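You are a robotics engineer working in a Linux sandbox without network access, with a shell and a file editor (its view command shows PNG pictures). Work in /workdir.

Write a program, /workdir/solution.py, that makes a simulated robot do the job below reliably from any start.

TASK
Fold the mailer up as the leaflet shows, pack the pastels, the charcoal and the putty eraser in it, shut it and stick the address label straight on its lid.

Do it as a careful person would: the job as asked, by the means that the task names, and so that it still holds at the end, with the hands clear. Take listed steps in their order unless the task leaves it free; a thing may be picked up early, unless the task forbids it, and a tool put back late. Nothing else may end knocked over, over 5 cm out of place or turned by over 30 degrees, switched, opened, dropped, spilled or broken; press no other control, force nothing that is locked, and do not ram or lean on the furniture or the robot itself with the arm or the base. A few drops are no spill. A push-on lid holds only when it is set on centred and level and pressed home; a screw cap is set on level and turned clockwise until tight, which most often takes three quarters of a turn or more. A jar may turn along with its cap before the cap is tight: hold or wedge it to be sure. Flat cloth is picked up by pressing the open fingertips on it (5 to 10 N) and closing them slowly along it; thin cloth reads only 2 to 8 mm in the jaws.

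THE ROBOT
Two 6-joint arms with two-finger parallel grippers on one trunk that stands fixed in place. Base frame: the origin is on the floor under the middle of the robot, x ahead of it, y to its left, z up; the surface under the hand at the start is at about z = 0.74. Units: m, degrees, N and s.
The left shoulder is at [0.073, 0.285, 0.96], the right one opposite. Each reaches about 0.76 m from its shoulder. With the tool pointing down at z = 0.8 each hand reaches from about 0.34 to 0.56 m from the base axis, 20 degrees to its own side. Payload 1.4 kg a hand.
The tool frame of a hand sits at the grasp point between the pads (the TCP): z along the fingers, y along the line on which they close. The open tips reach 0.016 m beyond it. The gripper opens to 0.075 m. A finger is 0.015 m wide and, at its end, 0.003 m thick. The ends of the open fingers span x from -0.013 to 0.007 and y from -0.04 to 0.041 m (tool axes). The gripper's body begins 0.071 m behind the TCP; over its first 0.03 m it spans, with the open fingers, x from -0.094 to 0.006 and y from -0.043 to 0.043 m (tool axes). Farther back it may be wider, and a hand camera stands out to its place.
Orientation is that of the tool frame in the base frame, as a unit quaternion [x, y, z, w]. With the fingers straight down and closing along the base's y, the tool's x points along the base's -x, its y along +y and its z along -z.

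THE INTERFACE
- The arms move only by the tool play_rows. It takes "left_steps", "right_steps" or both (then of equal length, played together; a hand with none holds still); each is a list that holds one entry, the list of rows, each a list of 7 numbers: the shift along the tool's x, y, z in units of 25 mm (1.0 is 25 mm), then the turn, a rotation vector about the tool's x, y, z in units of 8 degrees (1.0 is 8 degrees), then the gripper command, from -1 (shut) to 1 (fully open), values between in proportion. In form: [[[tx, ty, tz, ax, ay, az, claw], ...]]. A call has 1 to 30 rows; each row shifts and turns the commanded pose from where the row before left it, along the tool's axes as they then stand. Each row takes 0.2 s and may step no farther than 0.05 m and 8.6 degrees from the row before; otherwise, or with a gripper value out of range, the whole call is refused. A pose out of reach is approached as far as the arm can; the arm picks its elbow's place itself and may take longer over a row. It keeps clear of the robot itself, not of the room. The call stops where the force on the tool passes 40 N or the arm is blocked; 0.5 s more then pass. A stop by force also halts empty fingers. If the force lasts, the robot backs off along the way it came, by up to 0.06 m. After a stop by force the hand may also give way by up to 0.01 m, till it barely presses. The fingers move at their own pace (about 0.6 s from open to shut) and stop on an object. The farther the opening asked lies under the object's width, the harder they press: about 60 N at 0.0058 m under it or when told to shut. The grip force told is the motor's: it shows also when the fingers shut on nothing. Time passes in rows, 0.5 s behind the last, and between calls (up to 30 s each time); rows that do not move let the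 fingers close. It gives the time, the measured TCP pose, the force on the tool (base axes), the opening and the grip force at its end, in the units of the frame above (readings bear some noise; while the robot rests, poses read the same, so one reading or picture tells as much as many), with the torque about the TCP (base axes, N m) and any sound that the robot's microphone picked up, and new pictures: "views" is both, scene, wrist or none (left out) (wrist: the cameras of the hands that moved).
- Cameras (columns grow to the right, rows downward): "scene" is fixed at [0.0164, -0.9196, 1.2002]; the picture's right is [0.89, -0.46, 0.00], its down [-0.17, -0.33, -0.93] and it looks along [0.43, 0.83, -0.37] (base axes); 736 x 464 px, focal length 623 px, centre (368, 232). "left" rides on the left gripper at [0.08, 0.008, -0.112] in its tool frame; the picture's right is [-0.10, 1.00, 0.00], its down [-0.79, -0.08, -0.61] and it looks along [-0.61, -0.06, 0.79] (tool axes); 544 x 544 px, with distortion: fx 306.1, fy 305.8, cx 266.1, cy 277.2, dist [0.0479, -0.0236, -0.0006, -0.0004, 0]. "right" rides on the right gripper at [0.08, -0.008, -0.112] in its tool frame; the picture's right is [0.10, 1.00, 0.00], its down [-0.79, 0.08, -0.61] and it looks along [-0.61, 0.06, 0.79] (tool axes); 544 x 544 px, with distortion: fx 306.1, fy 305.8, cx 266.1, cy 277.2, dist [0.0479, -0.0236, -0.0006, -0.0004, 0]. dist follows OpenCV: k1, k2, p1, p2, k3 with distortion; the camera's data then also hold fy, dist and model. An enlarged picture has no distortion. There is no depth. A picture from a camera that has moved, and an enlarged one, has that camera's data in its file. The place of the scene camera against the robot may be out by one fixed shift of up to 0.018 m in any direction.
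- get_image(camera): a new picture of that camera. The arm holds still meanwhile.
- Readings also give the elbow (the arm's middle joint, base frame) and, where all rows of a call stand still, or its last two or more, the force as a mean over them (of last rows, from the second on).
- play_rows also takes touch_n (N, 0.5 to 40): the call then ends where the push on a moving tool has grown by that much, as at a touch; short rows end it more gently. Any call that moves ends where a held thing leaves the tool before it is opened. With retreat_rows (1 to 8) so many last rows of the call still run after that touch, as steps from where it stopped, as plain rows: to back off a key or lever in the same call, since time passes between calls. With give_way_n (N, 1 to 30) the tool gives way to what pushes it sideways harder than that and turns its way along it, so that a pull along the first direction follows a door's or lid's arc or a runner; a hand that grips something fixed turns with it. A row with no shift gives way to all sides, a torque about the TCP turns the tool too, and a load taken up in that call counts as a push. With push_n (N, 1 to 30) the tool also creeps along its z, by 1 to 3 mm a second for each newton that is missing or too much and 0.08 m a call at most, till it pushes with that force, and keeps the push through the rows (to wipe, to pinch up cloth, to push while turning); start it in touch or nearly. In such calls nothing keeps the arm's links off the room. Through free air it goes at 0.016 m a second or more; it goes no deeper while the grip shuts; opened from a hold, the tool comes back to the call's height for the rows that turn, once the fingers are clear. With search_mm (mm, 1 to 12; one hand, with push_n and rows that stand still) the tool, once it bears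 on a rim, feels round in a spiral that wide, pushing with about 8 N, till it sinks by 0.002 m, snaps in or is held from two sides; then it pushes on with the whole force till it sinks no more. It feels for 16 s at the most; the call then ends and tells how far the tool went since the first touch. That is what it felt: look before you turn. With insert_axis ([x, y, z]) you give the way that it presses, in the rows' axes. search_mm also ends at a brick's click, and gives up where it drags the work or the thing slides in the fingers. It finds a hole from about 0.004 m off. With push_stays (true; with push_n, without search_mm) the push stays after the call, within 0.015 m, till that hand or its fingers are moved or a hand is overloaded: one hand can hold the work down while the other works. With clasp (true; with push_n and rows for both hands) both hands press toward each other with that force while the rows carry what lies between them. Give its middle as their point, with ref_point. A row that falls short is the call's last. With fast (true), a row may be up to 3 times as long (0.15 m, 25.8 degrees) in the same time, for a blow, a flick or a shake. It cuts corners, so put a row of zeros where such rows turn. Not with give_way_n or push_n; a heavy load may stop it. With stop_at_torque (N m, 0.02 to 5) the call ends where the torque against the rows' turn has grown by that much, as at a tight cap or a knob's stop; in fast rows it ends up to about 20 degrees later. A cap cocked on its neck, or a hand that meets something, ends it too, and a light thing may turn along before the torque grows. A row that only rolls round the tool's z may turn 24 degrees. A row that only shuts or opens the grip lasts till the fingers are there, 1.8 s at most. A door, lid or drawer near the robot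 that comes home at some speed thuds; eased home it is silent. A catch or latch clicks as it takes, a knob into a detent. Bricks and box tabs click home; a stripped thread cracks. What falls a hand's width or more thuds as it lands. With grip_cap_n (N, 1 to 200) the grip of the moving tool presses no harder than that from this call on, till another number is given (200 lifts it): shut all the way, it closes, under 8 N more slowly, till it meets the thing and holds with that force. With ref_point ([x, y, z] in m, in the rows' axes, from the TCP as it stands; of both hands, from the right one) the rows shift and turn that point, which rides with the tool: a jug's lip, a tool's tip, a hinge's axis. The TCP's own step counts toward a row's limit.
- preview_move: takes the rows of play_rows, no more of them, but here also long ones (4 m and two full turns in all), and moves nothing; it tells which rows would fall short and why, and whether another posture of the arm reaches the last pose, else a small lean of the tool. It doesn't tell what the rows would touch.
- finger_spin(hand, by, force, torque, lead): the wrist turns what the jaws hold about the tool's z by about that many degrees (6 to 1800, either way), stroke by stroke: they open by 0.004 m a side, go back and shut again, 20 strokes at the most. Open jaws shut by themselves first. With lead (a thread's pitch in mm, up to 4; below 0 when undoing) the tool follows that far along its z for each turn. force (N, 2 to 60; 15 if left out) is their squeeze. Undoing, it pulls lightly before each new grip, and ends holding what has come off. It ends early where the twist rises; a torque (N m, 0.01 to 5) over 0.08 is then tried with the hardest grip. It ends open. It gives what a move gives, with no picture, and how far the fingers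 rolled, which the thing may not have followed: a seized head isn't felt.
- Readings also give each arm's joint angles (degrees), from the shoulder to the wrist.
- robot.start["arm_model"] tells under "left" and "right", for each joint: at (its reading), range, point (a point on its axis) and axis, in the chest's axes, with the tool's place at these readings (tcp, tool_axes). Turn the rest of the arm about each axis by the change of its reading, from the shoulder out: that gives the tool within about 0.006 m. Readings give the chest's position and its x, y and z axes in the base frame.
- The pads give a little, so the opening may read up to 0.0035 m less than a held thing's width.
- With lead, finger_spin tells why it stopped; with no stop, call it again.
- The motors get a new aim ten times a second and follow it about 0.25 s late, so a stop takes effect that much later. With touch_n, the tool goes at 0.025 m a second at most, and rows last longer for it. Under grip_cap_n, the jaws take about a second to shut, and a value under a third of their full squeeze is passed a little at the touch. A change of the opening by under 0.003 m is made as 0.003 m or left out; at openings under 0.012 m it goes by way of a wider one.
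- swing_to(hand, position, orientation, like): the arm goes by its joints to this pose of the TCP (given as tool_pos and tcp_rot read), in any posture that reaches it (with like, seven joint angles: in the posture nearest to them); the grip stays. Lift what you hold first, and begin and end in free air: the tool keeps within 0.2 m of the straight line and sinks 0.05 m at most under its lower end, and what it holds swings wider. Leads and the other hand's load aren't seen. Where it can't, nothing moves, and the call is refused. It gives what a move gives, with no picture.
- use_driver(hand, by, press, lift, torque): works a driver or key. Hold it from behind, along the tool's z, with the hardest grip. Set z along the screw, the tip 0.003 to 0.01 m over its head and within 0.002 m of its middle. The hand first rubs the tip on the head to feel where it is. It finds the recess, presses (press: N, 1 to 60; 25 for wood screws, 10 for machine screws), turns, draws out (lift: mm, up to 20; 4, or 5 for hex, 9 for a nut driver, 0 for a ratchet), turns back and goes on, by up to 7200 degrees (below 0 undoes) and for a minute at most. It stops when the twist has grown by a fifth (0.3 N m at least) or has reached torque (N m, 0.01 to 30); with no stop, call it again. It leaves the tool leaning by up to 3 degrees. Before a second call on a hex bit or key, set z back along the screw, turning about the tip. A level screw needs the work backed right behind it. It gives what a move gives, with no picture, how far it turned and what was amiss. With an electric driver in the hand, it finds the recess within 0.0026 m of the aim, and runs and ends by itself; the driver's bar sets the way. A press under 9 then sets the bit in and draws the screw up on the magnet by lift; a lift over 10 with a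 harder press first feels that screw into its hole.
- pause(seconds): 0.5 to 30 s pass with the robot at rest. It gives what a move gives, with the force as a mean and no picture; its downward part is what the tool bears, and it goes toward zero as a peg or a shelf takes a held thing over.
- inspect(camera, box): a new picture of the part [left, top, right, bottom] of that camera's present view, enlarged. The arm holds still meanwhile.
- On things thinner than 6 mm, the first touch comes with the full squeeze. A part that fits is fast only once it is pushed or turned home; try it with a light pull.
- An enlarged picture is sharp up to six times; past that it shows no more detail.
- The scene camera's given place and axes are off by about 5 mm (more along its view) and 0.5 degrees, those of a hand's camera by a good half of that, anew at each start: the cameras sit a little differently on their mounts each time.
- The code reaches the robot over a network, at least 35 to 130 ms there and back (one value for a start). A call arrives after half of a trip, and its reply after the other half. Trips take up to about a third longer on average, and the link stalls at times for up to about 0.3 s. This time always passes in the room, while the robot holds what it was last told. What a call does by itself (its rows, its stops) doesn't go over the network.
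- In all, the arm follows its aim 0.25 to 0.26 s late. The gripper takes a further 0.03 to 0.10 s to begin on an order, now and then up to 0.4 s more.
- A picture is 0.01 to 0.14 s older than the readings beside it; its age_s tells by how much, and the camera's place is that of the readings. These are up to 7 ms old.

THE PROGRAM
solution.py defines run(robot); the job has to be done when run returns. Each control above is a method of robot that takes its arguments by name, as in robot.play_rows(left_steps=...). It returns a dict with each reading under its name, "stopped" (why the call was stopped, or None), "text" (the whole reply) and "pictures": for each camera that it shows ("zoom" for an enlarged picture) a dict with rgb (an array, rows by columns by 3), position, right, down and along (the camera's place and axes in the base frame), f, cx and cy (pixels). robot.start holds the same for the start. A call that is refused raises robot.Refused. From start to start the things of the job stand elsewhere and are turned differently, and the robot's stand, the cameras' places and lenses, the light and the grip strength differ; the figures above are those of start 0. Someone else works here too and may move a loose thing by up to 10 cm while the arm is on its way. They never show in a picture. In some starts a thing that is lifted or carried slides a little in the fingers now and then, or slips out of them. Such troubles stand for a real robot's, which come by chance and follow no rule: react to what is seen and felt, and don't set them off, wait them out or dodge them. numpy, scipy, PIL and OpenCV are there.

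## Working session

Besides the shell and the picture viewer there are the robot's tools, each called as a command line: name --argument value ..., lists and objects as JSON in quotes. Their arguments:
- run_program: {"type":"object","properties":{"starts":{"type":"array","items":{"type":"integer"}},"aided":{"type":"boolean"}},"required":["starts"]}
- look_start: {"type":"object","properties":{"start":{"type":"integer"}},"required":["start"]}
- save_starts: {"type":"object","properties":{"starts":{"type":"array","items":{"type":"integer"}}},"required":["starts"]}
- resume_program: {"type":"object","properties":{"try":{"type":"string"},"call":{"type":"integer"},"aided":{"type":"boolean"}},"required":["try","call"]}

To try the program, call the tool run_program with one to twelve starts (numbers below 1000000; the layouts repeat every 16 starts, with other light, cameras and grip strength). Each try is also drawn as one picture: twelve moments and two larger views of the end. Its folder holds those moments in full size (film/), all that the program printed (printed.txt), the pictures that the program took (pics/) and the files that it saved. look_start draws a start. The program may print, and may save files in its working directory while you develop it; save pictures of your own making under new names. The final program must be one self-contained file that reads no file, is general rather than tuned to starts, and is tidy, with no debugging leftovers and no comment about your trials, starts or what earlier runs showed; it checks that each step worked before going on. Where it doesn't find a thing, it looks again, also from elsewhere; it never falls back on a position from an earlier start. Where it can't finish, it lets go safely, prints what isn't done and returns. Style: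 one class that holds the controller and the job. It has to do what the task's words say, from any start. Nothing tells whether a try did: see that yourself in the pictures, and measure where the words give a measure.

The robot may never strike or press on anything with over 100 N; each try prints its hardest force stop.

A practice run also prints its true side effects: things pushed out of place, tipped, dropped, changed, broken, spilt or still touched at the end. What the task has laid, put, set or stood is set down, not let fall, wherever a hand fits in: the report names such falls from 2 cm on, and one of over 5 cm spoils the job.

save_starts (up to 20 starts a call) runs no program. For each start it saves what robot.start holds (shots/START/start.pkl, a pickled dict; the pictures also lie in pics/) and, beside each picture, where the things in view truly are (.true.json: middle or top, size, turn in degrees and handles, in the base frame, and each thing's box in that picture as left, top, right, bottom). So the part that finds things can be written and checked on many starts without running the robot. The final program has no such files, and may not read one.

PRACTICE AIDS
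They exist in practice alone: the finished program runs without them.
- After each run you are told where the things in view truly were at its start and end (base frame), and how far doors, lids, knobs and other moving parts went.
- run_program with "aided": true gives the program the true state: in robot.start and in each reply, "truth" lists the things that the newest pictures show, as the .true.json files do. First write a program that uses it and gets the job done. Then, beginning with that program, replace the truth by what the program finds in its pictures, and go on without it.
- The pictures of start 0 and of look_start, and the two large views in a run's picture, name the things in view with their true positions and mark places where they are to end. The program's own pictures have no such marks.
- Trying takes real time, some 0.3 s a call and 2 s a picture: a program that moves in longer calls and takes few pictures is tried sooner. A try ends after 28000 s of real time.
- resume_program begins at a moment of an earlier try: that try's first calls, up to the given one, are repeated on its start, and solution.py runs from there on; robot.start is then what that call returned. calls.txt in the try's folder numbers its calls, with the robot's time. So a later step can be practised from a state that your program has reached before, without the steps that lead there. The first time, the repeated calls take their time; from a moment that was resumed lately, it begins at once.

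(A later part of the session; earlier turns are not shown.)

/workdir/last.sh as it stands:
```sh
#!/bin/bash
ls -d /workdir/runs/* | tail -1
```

```bash
cd /workdir && cat dev/fold.py
```

```text
    # ------------------------------------------------------------ ways to handle card

    def crease(self, name, **angles):
        """A crease's frame (mm) in the mailer's: x along it, y toward its flap when flat, z to the inner side."""
        panel = PANELS[name]
        frame = panel_poses({**self.angles, **angles})[panel.parent] @ pose(
            panel.pivot, np.column_stack([panel.axis, np.cross(UP, panel.axis), UP]))
        return pose(frame[:3, 3] / MM, frame[:3, :3])

    def hover(self, h, point, R, height=110, **options):
        self.glide({h: self.at((point[0], point[1], height), R)}, **options)

    def hold(self, h, point, R, force=22, height=110):
        """Pins the mailer to the table with the shut fingertips."""
        self.hover(h, point, R, height, jaws=0)
        self.move({h: self.at((*point, 10), R)}, rest=1)
        self.move({h: [self.at((*point, 2), R), self.pressing(h, (*point, 3), R, (0, 0, -force))]}, speed=0.04)
        self.pin = np.array([*point, 3.0])
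        self.note(h, 'hold')

    def lift_off(self, *hands, height=110):
        """Takes the load off the hands, then lifts them straight up."""
        rests = {h: self.hand(h) for h in hands}
        self.move({h: [shifted(T, (0, 0, 5 * MM)), shifted(T, (0, 0, TABLE + height * MM - apply(T, POINT)[2]))]
                   for h, T in rests.items()})

    def toward_pin(self, point, force, most=0.6):
        """The force, with its level part turned toward the finger that holds the mailer so that this won't spin."""
        level, way = force * (1, 1, 0), unit((self.pin - point) * (1, 1, 0))
        side = np.cross(UP, level)
        return force + side * np.clip(way @ side / max(way @ level, 1e-6), -most, most)

    def drag(self, goal):
        """Slides the flat blank to `goal` under a fingertip of each hand."""
        spots = {h: np.array([SIDE[h] * 130, -20, 3.0]) for h in HANDS}
        R = {h: ry(SIDE[h] * 10) @ rx(5) @ down(-90) for h in HANDS}
        self.glide({h: self.at(spots[h] + (0, 0, 100), R[h]) for h in HANDS}, jaws=0)
        self.move({h: self.at(spots[h] + (0, 0, 7), R[h]) for h in HANDS}, rest=1)
        self.move({h: self.pressing(h, spots[h], R[h], (0, 0, -9)) for h in HANDS}, speed=0.04)
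        start, paths, touch = self.mailer, {h: [] for h in HANDS}, {h: self.tip(h) * MM for h in HANDS}
        for u in np.linspace(0, 1, 6):
            self.mailer = blend(start, goal, u)
            for h in HANDS:
                way = (apply(goal, spots[h] * MM) - apply(start, spots[h] * MM)) @ self.mailer[:3, :3]
                pull = 6 * way / max(np.linalg.norm(way), 10 * MM)
                paths[h].append(self.pressing(h, spots[h], R[h], pull + (0, 0, -9)))
        self.move(paths, speed=0.08, rest=1)
        for _ in range(5):
            miss = {h: (apply(goal, touch[h]) - apply(self.hand(h), POINT)) * (1, 1, 0) for h in HANDS}
            if max(map(np.linalg.norm, miss.values())) < 3 * MM:
                break
            self.move({h: shifted(self.goal[h], miss[h]) for h in HANDS}, speed=0.05)
        self.lift_off(*HANDS)

    def pry(self, h, name, along, edge, upright, rise, press=28):
        """Lifts a flat flap with one hand: a fingertip pins the card at the crease, the other squeezes the flap's
        cut edge, and the hand rolls about the first."""
        C, gap = self.crease(name), min(edge + 6, 74)
        axis, out = C[:3, 0], C[:3, 1]
        side = np.sign(upright[:, 1] @ out)
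        corner = -0.007 * np.sign(upright[2, 0]) * (abs(upright[2, 0]) > 0.1)
        outer, R = np.array([corner, side * gap / 2 * MM, TIP]), turn(axis, -2.4) @ upright
        middle, foot = outer * (1, 0, 1), apply(C, (along, edge + 2.5, -1.5))
        self.glide({h: self.at(foot + 100 * UP, rx(15) @ R, outer)}, jaws=gap)
        for bias in (1.2, 0.9, 1.5, 1.2, 0.6):
            self.move({h: self.at(foot + 30 * UP, R, outer)}, jaws=gap, rest=2)
            self.locate(h)
            over = self.at(foot + 7 * UP, R, outer)
            self.move({h: over}, rest=1)
            self.settle(h, over, local=outer)
            spot = apply(inv(self.mailer) @ self.goal[h], middle) / MM * (1, 1, 0) + 1.5 * UP
            self.move({h: [self.at(spot, R, middle)] + [self.pressing(h, spot, R, -press * UP, middle, moment * axis)
                                                        for moment in (0.3, bias)]}, speed=0.03, rest=1)
            self.note(h, 'down', outer)
            self.jaws(h, gap - 20, grip_cap_n=9, rest=6)
            inner = np.array([corner, -side * self.gap(h) / 2, TIP])
            pin = self.tip(h, inner) * (1, 1, 0) + 3 * UP
            self.note(h, 'pinned', inner)
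            if self.gap(h) > (edge - 6) * MM:
                for angles, squeeze in (((0, 2, 4, 8), 9), (np.linspace(8, rise, 7), 13)):
                    self.turning({h: [self.pressing(h, pin, turn(axis, angle) @ R, -press * UP, inner,
                                                    crease_moment(name, angle) * axis) for angle in angles]},
                                 [{name: angle} for angle in angles], speed=0.06, rest=1, grip_cap_n=squeeze)
                self.note(h, 'pried', inner)
            if self.gap(h) > (edge - 8) * MM:
                self.dwell(h, 'held', 8)
                self.angles[name] = 15
                return
            self.angles[name] = 0
            self.withdraw(h, opening=gap, by=25)
        raise Unfinished(f"the {name} flap can't be lifted")

    def hook(self, h, name, along, edge, upright, end, depth=12):
        """Hooks the shut fingers behind the edge of a flap that stands a little up, and pulls it up to `end`."""
        C, begin = self.crease(name), self.angles[name]
        axis, out = C[:3, 0], C[:3, 1]

        def behind(angle, off=0.0):
            roll = turn(axis, np.interp(angle, (begin, 40, 100), (0, 3, 55)))
            point = apply(C @ pose(R=rx(angle)), (along, edge, -1.5)) + roll @ ((3.5 + off) * out - depth * UP)
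            return point + UP * max(0, 3 - point[2]), roll @ upright

        point, R = behind(begin, 2)
        self.hover(h, point, R, height=70, jaws=0)
        self.move({h: self.at(point + 35 * UP, R)}, rest=2)
        self.locate(h, **{name: (0, 40)})
        begin = self.angles[name]
        point, R = behind(begin, 2)
        self.move({h: self.at(point + 20 * UP, R)}, rest=1)
        self.settle(h, self.at(point + 20 * UP, R))
        self.move({h: self.at(point, R)}, speed=0.05, rest=1)
        self.note(h, 'behind')
        angles, path = np.linspace(begin, end, 11), []
        for angle in angles:
            point, R = behind(angle)
            pull = max(crease_moment(name, angle, begin) / (edge * MM), 2)
            force = C[:3, :3] @ rx(angle) @ (0, -pull * np.interp(angle, (70, 100), (1, 2)), pull)
            path.append(self.pressing(h, point, R, self.toward_pin(point, force, np.interp(angle, (70, 100), (0.6, 0)))))
        self.turning({h: path}, [{name: angle} for angle in angles], speed=0.06)
        self.note(h, 'hooked')
        return np.linalg.norm(apply(self.goal[h], POINT) - apply(self.hand(h), POINT)) > 20 * MM

    def turning(self, paths, states, **options):
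        """Moves the hands while the creases pass through these states."""
        self.move(paths, **options)
        self.angles.update(states[-1])

    def withdraw(self, *hands, opening, by):
        """Unloads the hands, opens them and draws them back along their fingers."""
        poses = {h: self.hand(h) for h in hands}
        self.move({h: T @ pose((0, 0, -2 * MM)) for h, T in poses.items()}, jaws=opening, grip_cap_n=200, rest=2)
        self.move({h: T @ pose((0, 0, -by * MM)) for h, T in poses.items()})

    def fold(self, h, name, along, edge, upright, end, leans=(0, 20)):
        """Gets under a flap that stands a little up and carries it round to the angle `end`."""
        C = self.crease(name)
        out = C[:3, 1]
        self.hover(h, apply(C, (along, edge + 10, 0)), turn(C[:3, 0], -leans[0]) @ upright, jaws=0, rest=2)
        self.locate(h, **{name: (0, 60)})
        begin = self.angles[name]
        depth = min(15.0, edge * np.sin(np.radians(begin)) - 2)
        path, angles = [], np.linspace(begin, end, int((end - begin) / 9) + 2)
        for angle in angles:
            flap = C @ pose(R=rx(angle))
            R = turn(C[:3, 0], -np.interp(angle, (begin, 70), leans)) @ upright
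            slant = np.radians(max(80 - angle, 0))
            point = apply(flap, (along, edge - depth * np.cos(slant), -3.5 - depth * np.sin(slant)))
            force = flap[:3, :3] @ (0, -2, crease_moment(name, angle, begin) / ((edge - depth / 2) * MM))
            path.append(self.pressing(h, point, R, self.toward_pin(point, force)))
            if angle == begin:
                self.move({h: [self.at(point + 13 * out + 15 * UP, R), self.at(point + 11 * out, R)]})
        self.turning({h: path}, [{name: angle} for angle in angles], speed=0.08)
        self.dwell(h, 'folded')
        back = [apply(C @ pose(R=rx(angle)), (along, reach, -3.5)) for angle, reach in
                ((end - 20, edge - depth + 3), (end - 45, edge), (end - 65, edge + 25))]
        self.turning({h: [self.at(point, R) for point in back]},
                     [{name: angle} for angle in (end - 20, end - 45, 0.6 * end)], speed=0.1)
        self.note(h, 'let go')

    def dwell(self, h, tag, seconds=20):
        self.take(self.robot.pause(seconds=seconds))
        self.note(h, tag)

    def held(self, grip, **angles):
        """The hand's pose in the mailer's frame (mm) when it has `grip` and the creases stand at `angles`."""
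        T = panel_poses({**self.angles, **angles})[grip.panel] @ grip.pose
        return T[:3, 3] / MM, T[:3, :3]

    def pinch(self, grips, opening=45, **angles):
        """Comes down along flaps and takes each by its faces, which sets their creases to `angles`."""
        places = {h: (self.held(grip)[0], *self.held(grip, **angles)) for h, grip in grips.items()}
        self.glide({h: self.at(now - 100 * R[:, 2], R) for h, (now, _, R) in places.items()}, jaws=opening)
        self.move({h: self.at(now, R) for h, (now, _, R) in places.items()}, rest=1)
        self.turning({h: [self.at(point, R)] for h, (_, point, R) in places.items()}, [angles], jaws=0, speed=0.04, rest=3)
        for h in grips:
            self.note(h, 'pinched')

    def against(self, name, angle, spot, R, off=0.0):
        """Where the shut fingertips are when they lie against a flap's outer face at `spot` of the flat blank."""
        P = panel_poses({**self.angles, name: angle})[name]
        ribs = RIBS @ R.T @ P[:3, :3] + np.array([*spot, 0]) * MM
        over = inside(PANELS[name].shape, ribs[:, :2])
        return apply(P, (spot[0] * MM, spot[1] * MM, -ribs[over, 2].max() - off * MM)) / MM, P[:3, 2]

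    def push_round(self, h, name, spot, turned, end, way_in):
        """Pushes a flap that stands in the air round its crease and holds it there till the fold has set."""
        rest, C = self.angles.get(name, 0), self.crease(name)
        radius = np.linalg.norm(np.cross(np.array([*spot, 1.5]) * MM - PANELS[name].pivot, PANELS[name].axis))
        start = self.against(name, rest, spot, turned(rest), off=15)[0]
        self.glide({h: self.at(start + way_in, turned(rest))}, jaws=0)
        self.move({h: self.at(start, turned(rest))}, rest=1)
        self.note(h, 'behind')
        angles, path = np.linspace(rest, end, int((end - rest) / 10) + 2), []
        for angle in angles:
            point, normal = self.against(name, angle, spot, turned(angle))
            path.append(self.pressing(h, point, turned(angle), normal * crease_moment(name, angle, rest) / radius))
        self.turning({h: path}, [{name: angle} for angle in angles], speed=0.08)
        for _ in range(3):
            miss = (point - self.tip(h)) @ normal
            self.note(h, 'miss %.0f' % miss)
            if miss < 2:
                break
            self.move({h: shifted(self.goal[h], self.mailer[:3, :3] @ normal * min(1.5 * miss, 12) * MM)}, speed=0.05)
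        self.dwell(h, 'bent')
        angles = np.linspace(end, 0.6 * end - 15, 6)[1:]
        self.turning({h: [self.at(self.against(name, angle, spot, turned(angle))[0], turned(angle)) for angle in angles]},
                     [{name: max(angle, 0.6 * end)} for angle in angles])
        self.move({h: self.goal[h] @ pose((0, 0, -50 * MM))})
        self.note(h, 'let go')

    def clamp(self, h, lean=25, press=18):
        """Holds the mailer by its front wall and presses it to the table."""
        s = SIDE[h]
        grip = grip_on("front", (s * 45, -105), (-s * np.tan(np.radians(lean)), 1), (s, 0))
        self.pinch({h: grip}, front=89)
        self.mailer = self.home
        self.move({h: self.at(*self.held(grip))}, speed=0.06, rest=1)
        self.move({h: self.pressing(h, *self.held(grip), -press * UP)}, speed=0.04)
        self.attach(h)
        self.pin = self.held(grip)[0]
        self.note(h, 'clamped')

    def unclamp(self, h, park=True):
        self.carrier = None
        self.withdraw(h, opening=40, by=60)
        if park:
            self.park(h)

    def leave(self, h, height=150):
        self.lift_off(h, height=height)
        self.park(h)

    # ------------------------------------------------------------ the steps

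    def lift_front(self, h):
        s = SIDE[h]
        self.pry(h, "front", -s * 40, 70.3, ry(s * 25) @ down(90 - 90 * s), 41)
        self.withdraw(h, opening=75, by=25)
        self.glide({h: self.at((s * 60, -90, 130), down(90 - 90 * s))})
        self.park(h)

    def back_wall(self, h):
        """One hand pulls the wall upright by its ear; the other then takes the lid by a wing and bends the wall over."""
        g, s = OTHER[h], SIDE[h]
        self.pry(h, "back", s * 108, 67.6, down(90 - 90 * s), 38)
        self.withdraw(h, opening=75, by=45)
        self.hook(h, "back", s * 116, 67, ry(s * 25) @ down(90 - 90 * s), 104)
        self.unclamp(g)
        self.angles["back"] = begin = 98
        self.note(h, 'alone')
        self.pinch({g: LID_GRIP[g]}, 75)
        self.move({g: self.propping(g, begin, 0, 50, 12), h: self.hand(h) @ pose((0, 0, -3 * MM))}, speed=0.05)
        self.move({h: self.goal[h] @ pose((0, 0, -40 * MM))})
        self.leave(h, 170)
        self.note(g, 'has it')
        states = np.linspace((begin, 0), (140, -34), 6)[1:]
        self.turning({g: [self.propping(g, a, b, 0.55 * a, 14) for a, b in states]},
                     [{"back": a, "lid": b} for a, b in states], speed=0.06)
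        self.dwell(g, 'bent')
        states = np.linspace((140, -34), (92, -24), 6)[1:]
        self.turning({g: [self.propping(g, a, b, 82, 12) for a, b in states]},
                     [{"back": a, "lid": b} for a, b in states], speed=0.06, rest=2)
        self.note(g, 'propped')

    def propping(self, h, back, lid, rest, weight):
        """The pose in which a hand that pinches the lid holds the back wall at an angle and presses it to the table."""
        point, R = self.held(LID_GRIP[h], back=back, lid=lid)
        wall, hinge = crease_moment("back", back, rest), crease_moment("lid", lid)
        arm = rx(back) @ (0, 0.0711, 0)
        force = np.array([0, (-weight * arm[1] - wall + hinge) / arm[2], -weight])
        moment = np.array([hinge, 0, 0]) - np.cross(point * MM - arm - (point[0] * MM, 0.059, 0), force)
        return self.pressing(h, point, R, force, moment=moment)

    def true_up(self, h, **doubt):
        """Looks at the back wall, which the other hand holds, and has that hand set it upright."""
        g = OTHER[h]
        for _ in range(4):
            self.side_view(h, back=(50, 115), lid=(-40, 30), **doubt)
            miss = self.angles["back"] - 88.5
            if abs(miss) < 2.5:
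                break
            self.move({g: shifted(self.goal[g], self.mailer[:3, 1] * np.clip(miss, -12, 12) * MM)}, speed=0.04)

    def front_wall(self, h):
        g, s = OTHER[h], SIDE[h]
        self.hold(g, (-s * 42, 24), rx(5) @ ry(-s * 38) @ down(90 + 90 * s), height=110)
        self.fold(h, "front", -s * 32, 70.3, ry(s * 30) @ down(90 - 90 * s), 156)
        self.leave(h, 130)
        self.leave(g, 130)

    def side_view(self, h, **doubt):
        self.glide({h: self.facing((SIDE[h] * 260, -110, 270), (SIDE[h] * 90, 0, 35))}, rest=2)
        return self.locate(h, **doubt)

    def front_ear(self, h):
        s, name = SIDE[h], "fear" + h[0].upper()
        self.side_view(h, **{name: (-50, 110)})
        self.push_round(h, name, (s * 135, -85), lambda angle: rx(np.interp(angle, (0, 120), (10, 0)))
                        @ ry(s * 35) @ down(-90 + 35 * s), 143, (s * 40, 0, 60))
        self.lift_off(h, height=120)
        self.side_view(h, **{name: (-50, 110)})
        self.park(h)

    def back_ear(self, h, look):
        s, name = SIDE[h], "bear" + h[0].upper()

        def turned(angle):
            swing, out, forward = (np.interp(angle, (-15, 25, 70, 120), k)
                                   for k in ((-20, -5, 30, 55), (52, 56, 45, 45), (-8, 18, 32, 24)))
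            return rx(forward) @ ry(s * out) @ down(-90 + s * swing)

        look(h, **{name: (-50, 110)})
        self.push_round(h, name, (s * 134, 97), turned, 140, (s * 45, -5, 15))
        self.lift_off(h, height=120)
        look(h, **{name: (-50, 110)})
        self.park(h)

    def free_lid(self, h):
        self.carrier = None
        T, out = self.hand(h), self.mailer[:3, 0] * SIDE[h]
        self.move({h: T}, jaws=75, rest=3)
        upright = self.at(*self.held(LID_GRIP[h], back=88, lid=-8))
        self.move({h: [shifted(blend(T, pose(T[:3, 3], upright[:3, :3]), u), (out * 95 + 35 * UP) * MM * u) for u in (0.5, 1)]})
        self.note(h, 'freed')
        self.park(h)

    def side_wall(self, h):
        """Pries the inner wall's end up, rolls the side over the ears and pinches it home."""
        s, tag = SIDE[h], h[0].upper()
        names, y, upright = [part + tag for part in ("outer", "top", "inner")], -8, rx(20) @ down(-90)
        self.pry(h, names[2], -s * y, 68, upright, 42)
        self.withdraw(h, opening=75, by=30)
        self.hover(h, (s * 235, y), upright, height=100, jaws=0, rest=2)
        self.locate(h, **{names[2]: (0, 40)})
        start = self.at((s * ROLL[0, 0], y, ROLL[0, 1] + 3), upright)
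        self.move({h: shifted(start, 30 * MM * UP)}, grip_cap_n=200)
        self.move({h: start}, speed=0.06, rest=1)
        self.settle(h, start, within=1.5 * MM, tries=2)
        self.note(h, 'behind')
        path = [self.pressing(h, (s * x, y, z + 2), ry(s * lean) @ upright, np.array([s * push, 0, lift]), (0, s * gap / 2 * MM, TIP))
                for x, z, lean, gap, push, lift in ROLL[1:]]
        states = [dict(zip(names, k)) for k in ((0, 0, 16), (0, 6, 21), (0, 14, 28), (7, 20, 30), (24, 18, 25), (43, 18, 25), (61, 19, 25), (71, 22, 28),
                                                (75, 41, 35), (82, 55, 43), (76, 64, 60), (84, 71, 72), (89, 89, 70))]
        self.turning({h: path}, states, jaws=list(ROLL[1:, 3]), speed=0.04, rest=3)
        self.note(h, 'forked')
        self.turning({h: [self.at((s * 95, y, 15), upright)]}, [dict(zip(names, (90, 70, 110)))], jaws=0, rest=5)
        self.note(h, 'squeezed')
        self.jaws(h, 0, grip_cap_n=14, rest=2)
        self.turning({h: [self.pressing(h, (s * 95, y, 12), upright, -force * UP) for force in (10, 18)]},
                     [dict(zip(names, (90, 80, 100)))] * 2, speed=0.03, rest=1)
        self.note(h, 'slid')
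        self.withdraw(h, opening=30, by=90)

    def press_side(self, h):
        s, names = SIDE[h], [part + h[0].upper() for part in ("outer", "top", "inner")]
        R = rx(8) @ down(90 - 90 * s)
        self.glide({h: self.at((s * 95, 0, 100), R)}, jaws=0)
        self.move({h: self.at((s * 95, 0, 81), R)}, rest=1)
        self.turning({h: [self.pressing(h, (s * 94, 0, 74), R, -force * UP) for force in (5, 28)]},
                     [dict(zip(names, (90, 88, 92)))] * 2, speed=0.03, rest=1)
        self.note(h, 'pressed')
        self.lift_off(h, height=130)
        self.side_view(h)
        self.park(h)
```

```bash
cd /workdir && cat dev/lid.py dev/dbg.py dev/e.py b.sh z.sh
```

```text
    # ------------------------------------------------------------ the lid's flaps

    def bending(self, h, grip, angles, rests):
        """The pose in which a hand that pinches a flap of the lid holds the creases at `angles` against their spring."""
        point, R = self.held(grip, **angles)
        creases = [self.crease(name, **angles) for name in ("back", *angles)]
        A = np.array([np.r_[np.cross(C[:3, 0], (point - C[:3, 3]) * MM), C[:3, 0]] for C in creases])
        moments = [0] + [crease_moment(name, angle, rests[name]) for name, angle in angles.items()]
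        effort, slack = np.diag([100.0] * 3 + [0.5] * 3), np.diag([0.1] + [1e-4] * len(angles))
        wrench = effort @ A.T @ np.linalg.solve(A @ effort @ A.T + slack, moments)
        return self.pressing(h, point, R, wrench[:3], moment=wrench[3:])

    def between(self, **ends):
        """The states through which the creases pass on their way to these angles."""
        begins = [self.angles.get(name, 0) for name in ends]
        count = int(np.abs(np.subtract(list(ends.values()), begins)).max() / 12) + 2
        return [dict(zip(ends, k)) for k in np.linspace(begins, list(ends.values()), count)[1:]]

    def overfold(self, grips, begin, end, lid):
        """Pinches flaps of the lid and holds them folded to `end`, the lid giving way meanwhile, till the folds have set."""
        flaps = [grip.panel for grip in grips.values()]

        def carry(rests, lid, angle):
            states = self.between(lid=lid, **dict.fromkeys(flaps, angle))
            self.turning({h: [self.bending(h, grip, {name: state[name] for name in ("lid", grip.panel)}, rests)
                              for state in states] for h, grip in grips.items()}, states, speed=0.08, rest=1)

        rests = {name: self.angles.get(name, 0) for name in ("lid", *flaps)}
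        self.pinch(grips, 75, **dict.fromkeys(flaps, begin))
        carry(rests, lid, end)
        self.dwell(list(grips)[0], 'bent')
        rests = {"lid": min(rests["lid"], 0.56 * lid), **dict.fromkeys(flaps, 0.6 * end)}
        carry(rests, rests["lid"], 0.6 * end + 6)
        self.note(list(grips)[0], 'eased')
        self.withdraw(*grips, opening=30, by=70)
        self.angles.update(rests)
        self.note(list(grips)[0], 'let go')

    def fold_wings(self):
        self.overfold({h: grip_on("wing" + h[0].upper(), (s * 112, 188), (-s * 1.6, -1), (0, -1))
                       for h, s in SIDE.items()}, 24, 92, self.angles["lid"])
        self.park(*HANDS)

    def fold_tuck(self):
        self.clamp("left", lean=33)
        self.overfold({"right": grip_on("tuck", (15, 272), (-0.47, -1), (1, 0))}, 36, 148, -68)
        self.leave("right", 230)
        self.unclamp("left")

    def lid_moment(self, angle):
        return crease_moment("lid", angle, min(angle - 7, 0))

    def lower_lid(self):
        """Squeezes the wings in between the two hands and takes the lid down by them till they are inside the box."""
        wings = {h: "wing" + h[0].upper() for h in HANDS}
        R = {h: rx(12) @ ry(s * 38) @ down(-90) for h, s in SIDE.items()}

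        def beside(h, off=0.0, **angles):
            P = panel_poses({**self.angles, **angles})[wings[h]]
            return apply(P, np.array([SIDE[h] * 134, 204, -2 - off]) * MM) / MM, P[:3, 2]

        def squeezing(h, state):
            point, normal = beside(h, **state)
            way = np.cross((1, 0, 0), (point - self.crease("lid")[:3, 3]) * MM)
            force = normal * crease_moment(wings[h], state[wings[h]], rests[h]) / (47 * MM)
            force += way * (self.lid_moment(state["lid"]) / 2 - force @ way) / (way @ way)
            return self.pressing(h, point, R[h], force)

        rests = {h: self.angles[wings[h]] for h in HANDS}
        starts = {h: beside(h, 14)[0] for h in HANDS}
        self.glide({h: self.at(starts[h] + (s * 45, 0, 60), R[h]) for h, s in SIDE.items()}, jaws=0)
        self.move({h: self.at(starts[h], R[h]) for h in HANDS}, rest=1)
        for lid in (self.angles["lid"] + 5, 47):
            states = self.between(lid=lid, wingL=100, wingR=100)
            self.turning({h: [squeezing(h, state) for state in states] for h in HANDS}, states, speed=0.05, rest=2)
            self.note("left", 'wings')
            self.note("right", 'wings')
        self.dwell("left", 'lowered', 10)
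        self.move({h: [shifted(self.hand(h), self.mailer[:3, :3] @ by * MM) for by in ((s * 20, 0, 5), (s * 60, 0, 70))]
                   for h, s in SIDE.items()}, speed=0.08)
        self.angles.update(lid=42, wingL=87, wingR=87)
        self.note("left", 'released')

    def tuck_in(self):
        """One hand presses the lid down while the other pushes the tuck flap in behind the front wall."""
        on_lid, on_tuck = ry(-25) @ down(180), rx(45) @ ry(25) @ down(0)

        def spot(panel, place, off=0.0, **angles):
            P = panel_poses({**self.angles, **angles})[panel]
            return apply(P, np.array([*place, -3 - off]) * MM) / MM, P[:3, 2]

        def both(state, pushed=True):
            (press, _), (push, normal) = spot("lid", (-20, 185), **state), spot("tuck", (30, 287), **state)
            hinge = self.crease("lid")[:3, 3]
            shove = normal * crease_moment("tuck", state["tuck"], rest) / (43 * MM) * pushed
            force = -shove * (0, 1, 0) - (0, 2 * pushed, 0)
            moment = self.lid_moment(state["lid"]) + 0.3 - (np.cross(push - hinge, shove) + np.cross(press - hinge, force))[0] * MM
            force[2] = moment / ((press - hinge)[1] * MM)
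            return self.pressing("left", press, on_lid, force), self.pressing("right", push, on_tuck, shove)

        rest = self.angles["tuck"]
        over, before = spot("lid", (-20, 185), 15)[0], spot("tuck", (30, 287), 15)[0]
        self.glide({"left": self.at(over + (-30, 10, 70), on_lid), "right": self.at(before + (20, -30, 50), on_tuck)}, jaws=0)
        self.move({"left": self.at(over, on_lid), "right": self.at(before, on_tuck)}, rest=1)
        for lid, tuck in ((48, rest + 5), (50, 118), (65, 116)):
            states = self.between(lid=lid, tuck=tuck)
            self.turning(dict(zip(HANDS, zip(*map(both, states)))), states, speed=0.04, rest=2)
            self.note("left", 'tuck%d' % lid)
            self.note("right", 'tuck')
        self.move({"right": self.hand("right") @ pose((0, 0, -70 * MM))})
        self.note("left", 'tucked')
        states = self.between(lid=91, tuck=90)
        self.turning({"left": [both(state, False)[0] for state in states]}, states, speed=0.03, rest=2)
        self.note("left", 'shut')
        self.dwell("left", 'shut')
        self.lift_off("left", height=130)
        self.note("left", 'free')

    def press_lid(self, h="left"):
        R = rx(10) @ down(90 - 90 * SIDE[h])
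        self.glide({h: self.at((0, -42, 130), R)}, jaws=0)
        self.move({h: [self.at((0, -42, 80), R), self.pressing(h, (0, -42, 74), R, -25 * UP)]}, speed=0.04, rest=3)
        self.note(h, 'home')
        self.lift_off(h, height=150)
        self.note(h, 'free')

import pickle, os, time, traceback, glob
np.set_printoptions(precision=3, suppress=True, linewidth=200)
LOG=open('log.txt','w')
def log(*a): print(*a,file=LOG,flush=True)
SHORT={'front wall':'front','back wall':'back','lid':'lid','tuck flap':'tuck'}
for _s,_t in(('left','L'),('right','R')):
    for _a,_b in(('front ear','fear'),('back ear','bear'),('outer wall','outer'),('wall top','top'),('inner wall','inner'),('lid wing','wing')): SHORT[f'{_s} {_a}']=_b+_t
def fm(v,n=1): return ','.join(f'{x:.{n}f}' for x in v)
SNAP={}; STEP=[]; STOP=[]
class Counted:
    def __init__(s,robot,n=0): s.r=robot; s.n=n; s.start=robot.start; s.Refused=robot.Refused; s.truth=robot.start.get('truth',[])
    def __getattr__(s,k):
        def f(**kw):
            s.n+=1
            r=getattr(s.r,k)(**kw)
            if 'truth' in r: s.truth=r['truth']
            if k!='preview_move':
                ex=[l for l in r['text'].split('\n') if not l.startswith(('left_','right_','chest','t:','left joints','right joints','taken')) and 'times; it has' not in l and 'stops so far' not in l and l.strip()]
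                if ex or r['stopped']: log('   #',s.n,k,r['stopped'] or '',' | '.join(ex)[:260])
            return r
        return f
class Dbg(Job):
    def ck(s,tag):
        d={k:v for k,v in s.__dict__.items() if k!='robot'}; d['reply']={k:v for k,v in s.reply.items() if k!='pictures'}
        pickle.dump((s.robot.n,d),open(f'ck_{tag}.pkl','wb')); log('CK',tag,'call',s.robot.n,'t',s.reply['t']); print('CK',tag,s.robot.n)
    def note(s,h,tag,local=(0,0,TIP)):
        s.show(h,tag,local)
        if tag in SNAP: s.snap(*SNAP.pop(tag))
    def seen(s,view,fit,doubt):
        tr=s.ang(); m=s.tm()
        d=dict(view.__dict__); d.pop('votes',0)
        pickle.dump(dict(view={k:(v.astype('f2') if k in('colour','chroma','teal','grey') else v) for k,v in d.items()},mailer=s.mailer,angles=dict(s.angles),doubt=doubt,true=tr,tm=m),open(f'view_{s.robot.n:03d}.pkl','wb'))
        if not fit: log(s.robot.n,'SEE',view.hand[0],'no fit'); return
        mv=inv(s.mailer)@fit.mailer; e=inv(s.tpose())@fit.mailer if m else np.eye(4)
        log(s.robot.n,'SEE',view.hand[0],'%.2f/%d'%(fit.share,sum(fit.shown.values())),'mv',fm([*mv[:2,3]*1000,yaw_of(mv)]),'err',fm([*e[:2,3]*1000,yaw_of(e)],0),' '.join(f"{k}={v:.0f}"+(f"({tr[k]:.0f})" if k in tr and abs(tr[k]-v)>2 else '') for k,v in fit.angles.items() if k in doubt or (k in tr and abs(tr[k]-v)>3)))
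    def turning(s,paths,states,**o):
        n=STEP.pop(0) if STEP else 0
        if not n: return Job.turning(s,paths,states,**o)
        for i in range(0,len(states),n):
            Job.turning(s,{h:p[i:i+n] for h,p in paths.items()},states[i:i+n],**{k:(v[i:i+n] if isinstance(v,list) else v) for k,v in o.items()})
            s.note(list(paths)[0],'st%d'%(i//n)); 
            if 'st%d'%(i//n) in STOP: raise Unfinished('stop')
    def tpose(s):
        m=s.tm(); return flat_pose(m['centre'][0],m['centre'][1],m['yaw'])
    def follow(s):
        "truth-aided update of mailer pose and angles"
        s.take(s.robot.play_rows(left_steps=[[[0,0,0,0,0,0,s.claw['left']]]],views='scene'))
        T=s.tpose()
        if 'off' not in s.__dict__: s.off=s.mailer@inv(T)
        s.mailer=s.off@T; s.angles.update(s.ang())
    def ang(s):
        return {SHORT[t['name'][7:]]:t['now'] for t in s.robot.truth if 'moves' in t and t['name'][7:] in SHORT}
    def tm(s):
        for t in s.robot.truth:
            if t['name']=='mailer': return t
    def mm(s,m):
        if not m: return ''
        t=f"M({m['centre'][0]},{m['centre'][1]},{m['centre'][2]},{m['yaw']},t{m['tilt']}) "
        if t==s.__dict__.get('_m'): return ''
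        s._m=t; return t
    def tr(s):
        m=s.tm(); old=s.__dict__.setdefault('_a',{}); new={k:v for k,v in sorted(s.ang().items()) if abs(v-old.get(k,0))>0.7}; old.update(new)
        return s.mm(m)+' '.join(f'{k}={v:.0f}' for k,v in new.items())
    def show(s,h,tag='',local=(0,0,TIP)):
        T=s.hand(h); M=inv(s.mailer); p=apply(M@T,local)*1000; g=apply(M@s.goal[h],local)*1000
        log(s.robot.n,tag,h[0],'p',fm(p),'d',fm(g-p,0),'F',fm(M[:3,:3]@s.force(h),0),'g%.0f'%(s.gap(h)*1000),s.tr())
    def snap(s,at=(0,0,0.04),w=0.16):
        sc=s.scene; v=apply(s.mailer,at)-sc['position']; z=v@sc['along']; c=np.array([v@sc['right'],v@sc['down']])/z*sc['f']+[sc['cx'],sc['cy']]; k=w*sc['f']/z
        s.robot.inspect(camera='scene',box=[int(max(0,c[0]-k*1.58)),int(max(0,c[1]-k)),int(min(736,c[0]+k*1.58)),int(min(464,c[1]+k))]); log(s.robot.n,'snap',s.tr())
def begin(robot,ck=None):
    if ck is None:
        j=Dbg(Counted(robot)); j.scene={k:v for k,v in robot.start['pictures']['scene'].items() if k!='rgb'}; return j
    n,d=pickle.load(open(glob.glob(f'/workdir/runs/{ck[0]}*/ck_{ck[1]}.pkl')[0],'rb')); j=Dbg.__new__(Dbg); j.carrier=None; j.__dict__.update(d); j.robot=Counted(robot,n); return j
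def run(robot):
    try: exp(robot)
    except Exception as e: log("EXC",repr(e)[:200],[f"{f.name}:{f.lineno}" for f in traceback.extract_tb(e.__traceback__)][1:])
def ori(az,tx=0,ty=0):
    "mailer-frame orientation: camera side toward azimuth az, then top leaned by tx toward +x, ty toward +y"
    z=-unit([np.tan(np.radians(tx)),np.tan(np.radians(ty)),1]); ax=np.cross((0,0,-1),z); n=np.linalg.norm(ax)
    R=aim((0,0,-1),(np.cos(np.radians(az)),np.sin(np.radians(az)),0))
    return (turn(ax/n,np.degrees(np.arcsin(n))) if n>1e-9 else np.eye(3))@R
def wz(j,h,local=POINT,w=50):
    c=apply(inv(j.mount[h]),local); u,v=c[:2]/c[2]*306+(266,277)
    j.robot.inspect(camera=h,box=[int(max(0,u-w)),int(max(0,v-w)),int(min(544,u+w)),int(min(544,v+w))])
def cheat(j):
    m=j.tm(); j.mailer=flat_pose(m['centre'][0],m['centre'][1],m['yaw'])
def cs(t): return np.cos(np.radians(t)),np.sin(np.radians(t))
def refind(j,h):
    v=j.look(h); T,H,share=fit_blank(v,j.mailer); T=v.T@T; j.mailer=flat_pose(T[0,3],T[1,3],yaw_of(T)); log('refind %.2f'%share,fm(T[:3,3]*1000),'%.1f'%yaw_of(T),j.tr())
def exp(robot):
    j=begin(robot,('055_start13','tray')); j.robot.truth=robot.start['truth']
    j.angles.update({k+t:90 for k in('fear','bear','outer') for t in 'LR'})
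    j.home=flat_pose(0.39,0,-90); j.clamp('left'); j.unclamp('left')
    j.side_view('right',lid=(-45,10)); j.park('right')
    j.fold_wings(); j.side_view('right',lid=(-45,10),wingL=(0,100),wingR=(0,100)); j.park('right'); j.ck('wings')
    SNAP['bent']=((0,0.03,0.09),0.14)
    j.fold_tuck(); j.side_view('right',lid=(-60,10),tuck=(0,120)); j.park('right'); j.ck('tuck')
    SNAP['lowered']=((0,0,0.09),0.14)
    j.lower_lid(); j.park('left'); j.side_view('right',lid=(0,70)); j.ck('low')
    if j.ang().get('wingR',90)<80: return
    SNAP['tuck65']=((0,0,0.07),0.12)
    j.tuck_in(); j.park('right'); j.ck('shut'); j.press_lid(); j.park('left'); j.snap((0,0,0.05),0.1); j.ck('home')
./mk.sh dev/geo.py dev/art.py dev/ctl.py dev/fold.py dev/lid.py dev/dbg.py dev/e.py
#!/bin/bash
cd /workdir; D=$(./last.sh); echo $D; cat $D/log.txt; F=$(ls $D/pics/*zoom.png 2>/dev/null); [ -n "$F" ] && python3 dev/mont.py ${1:-2} ${2:-600} $F
```

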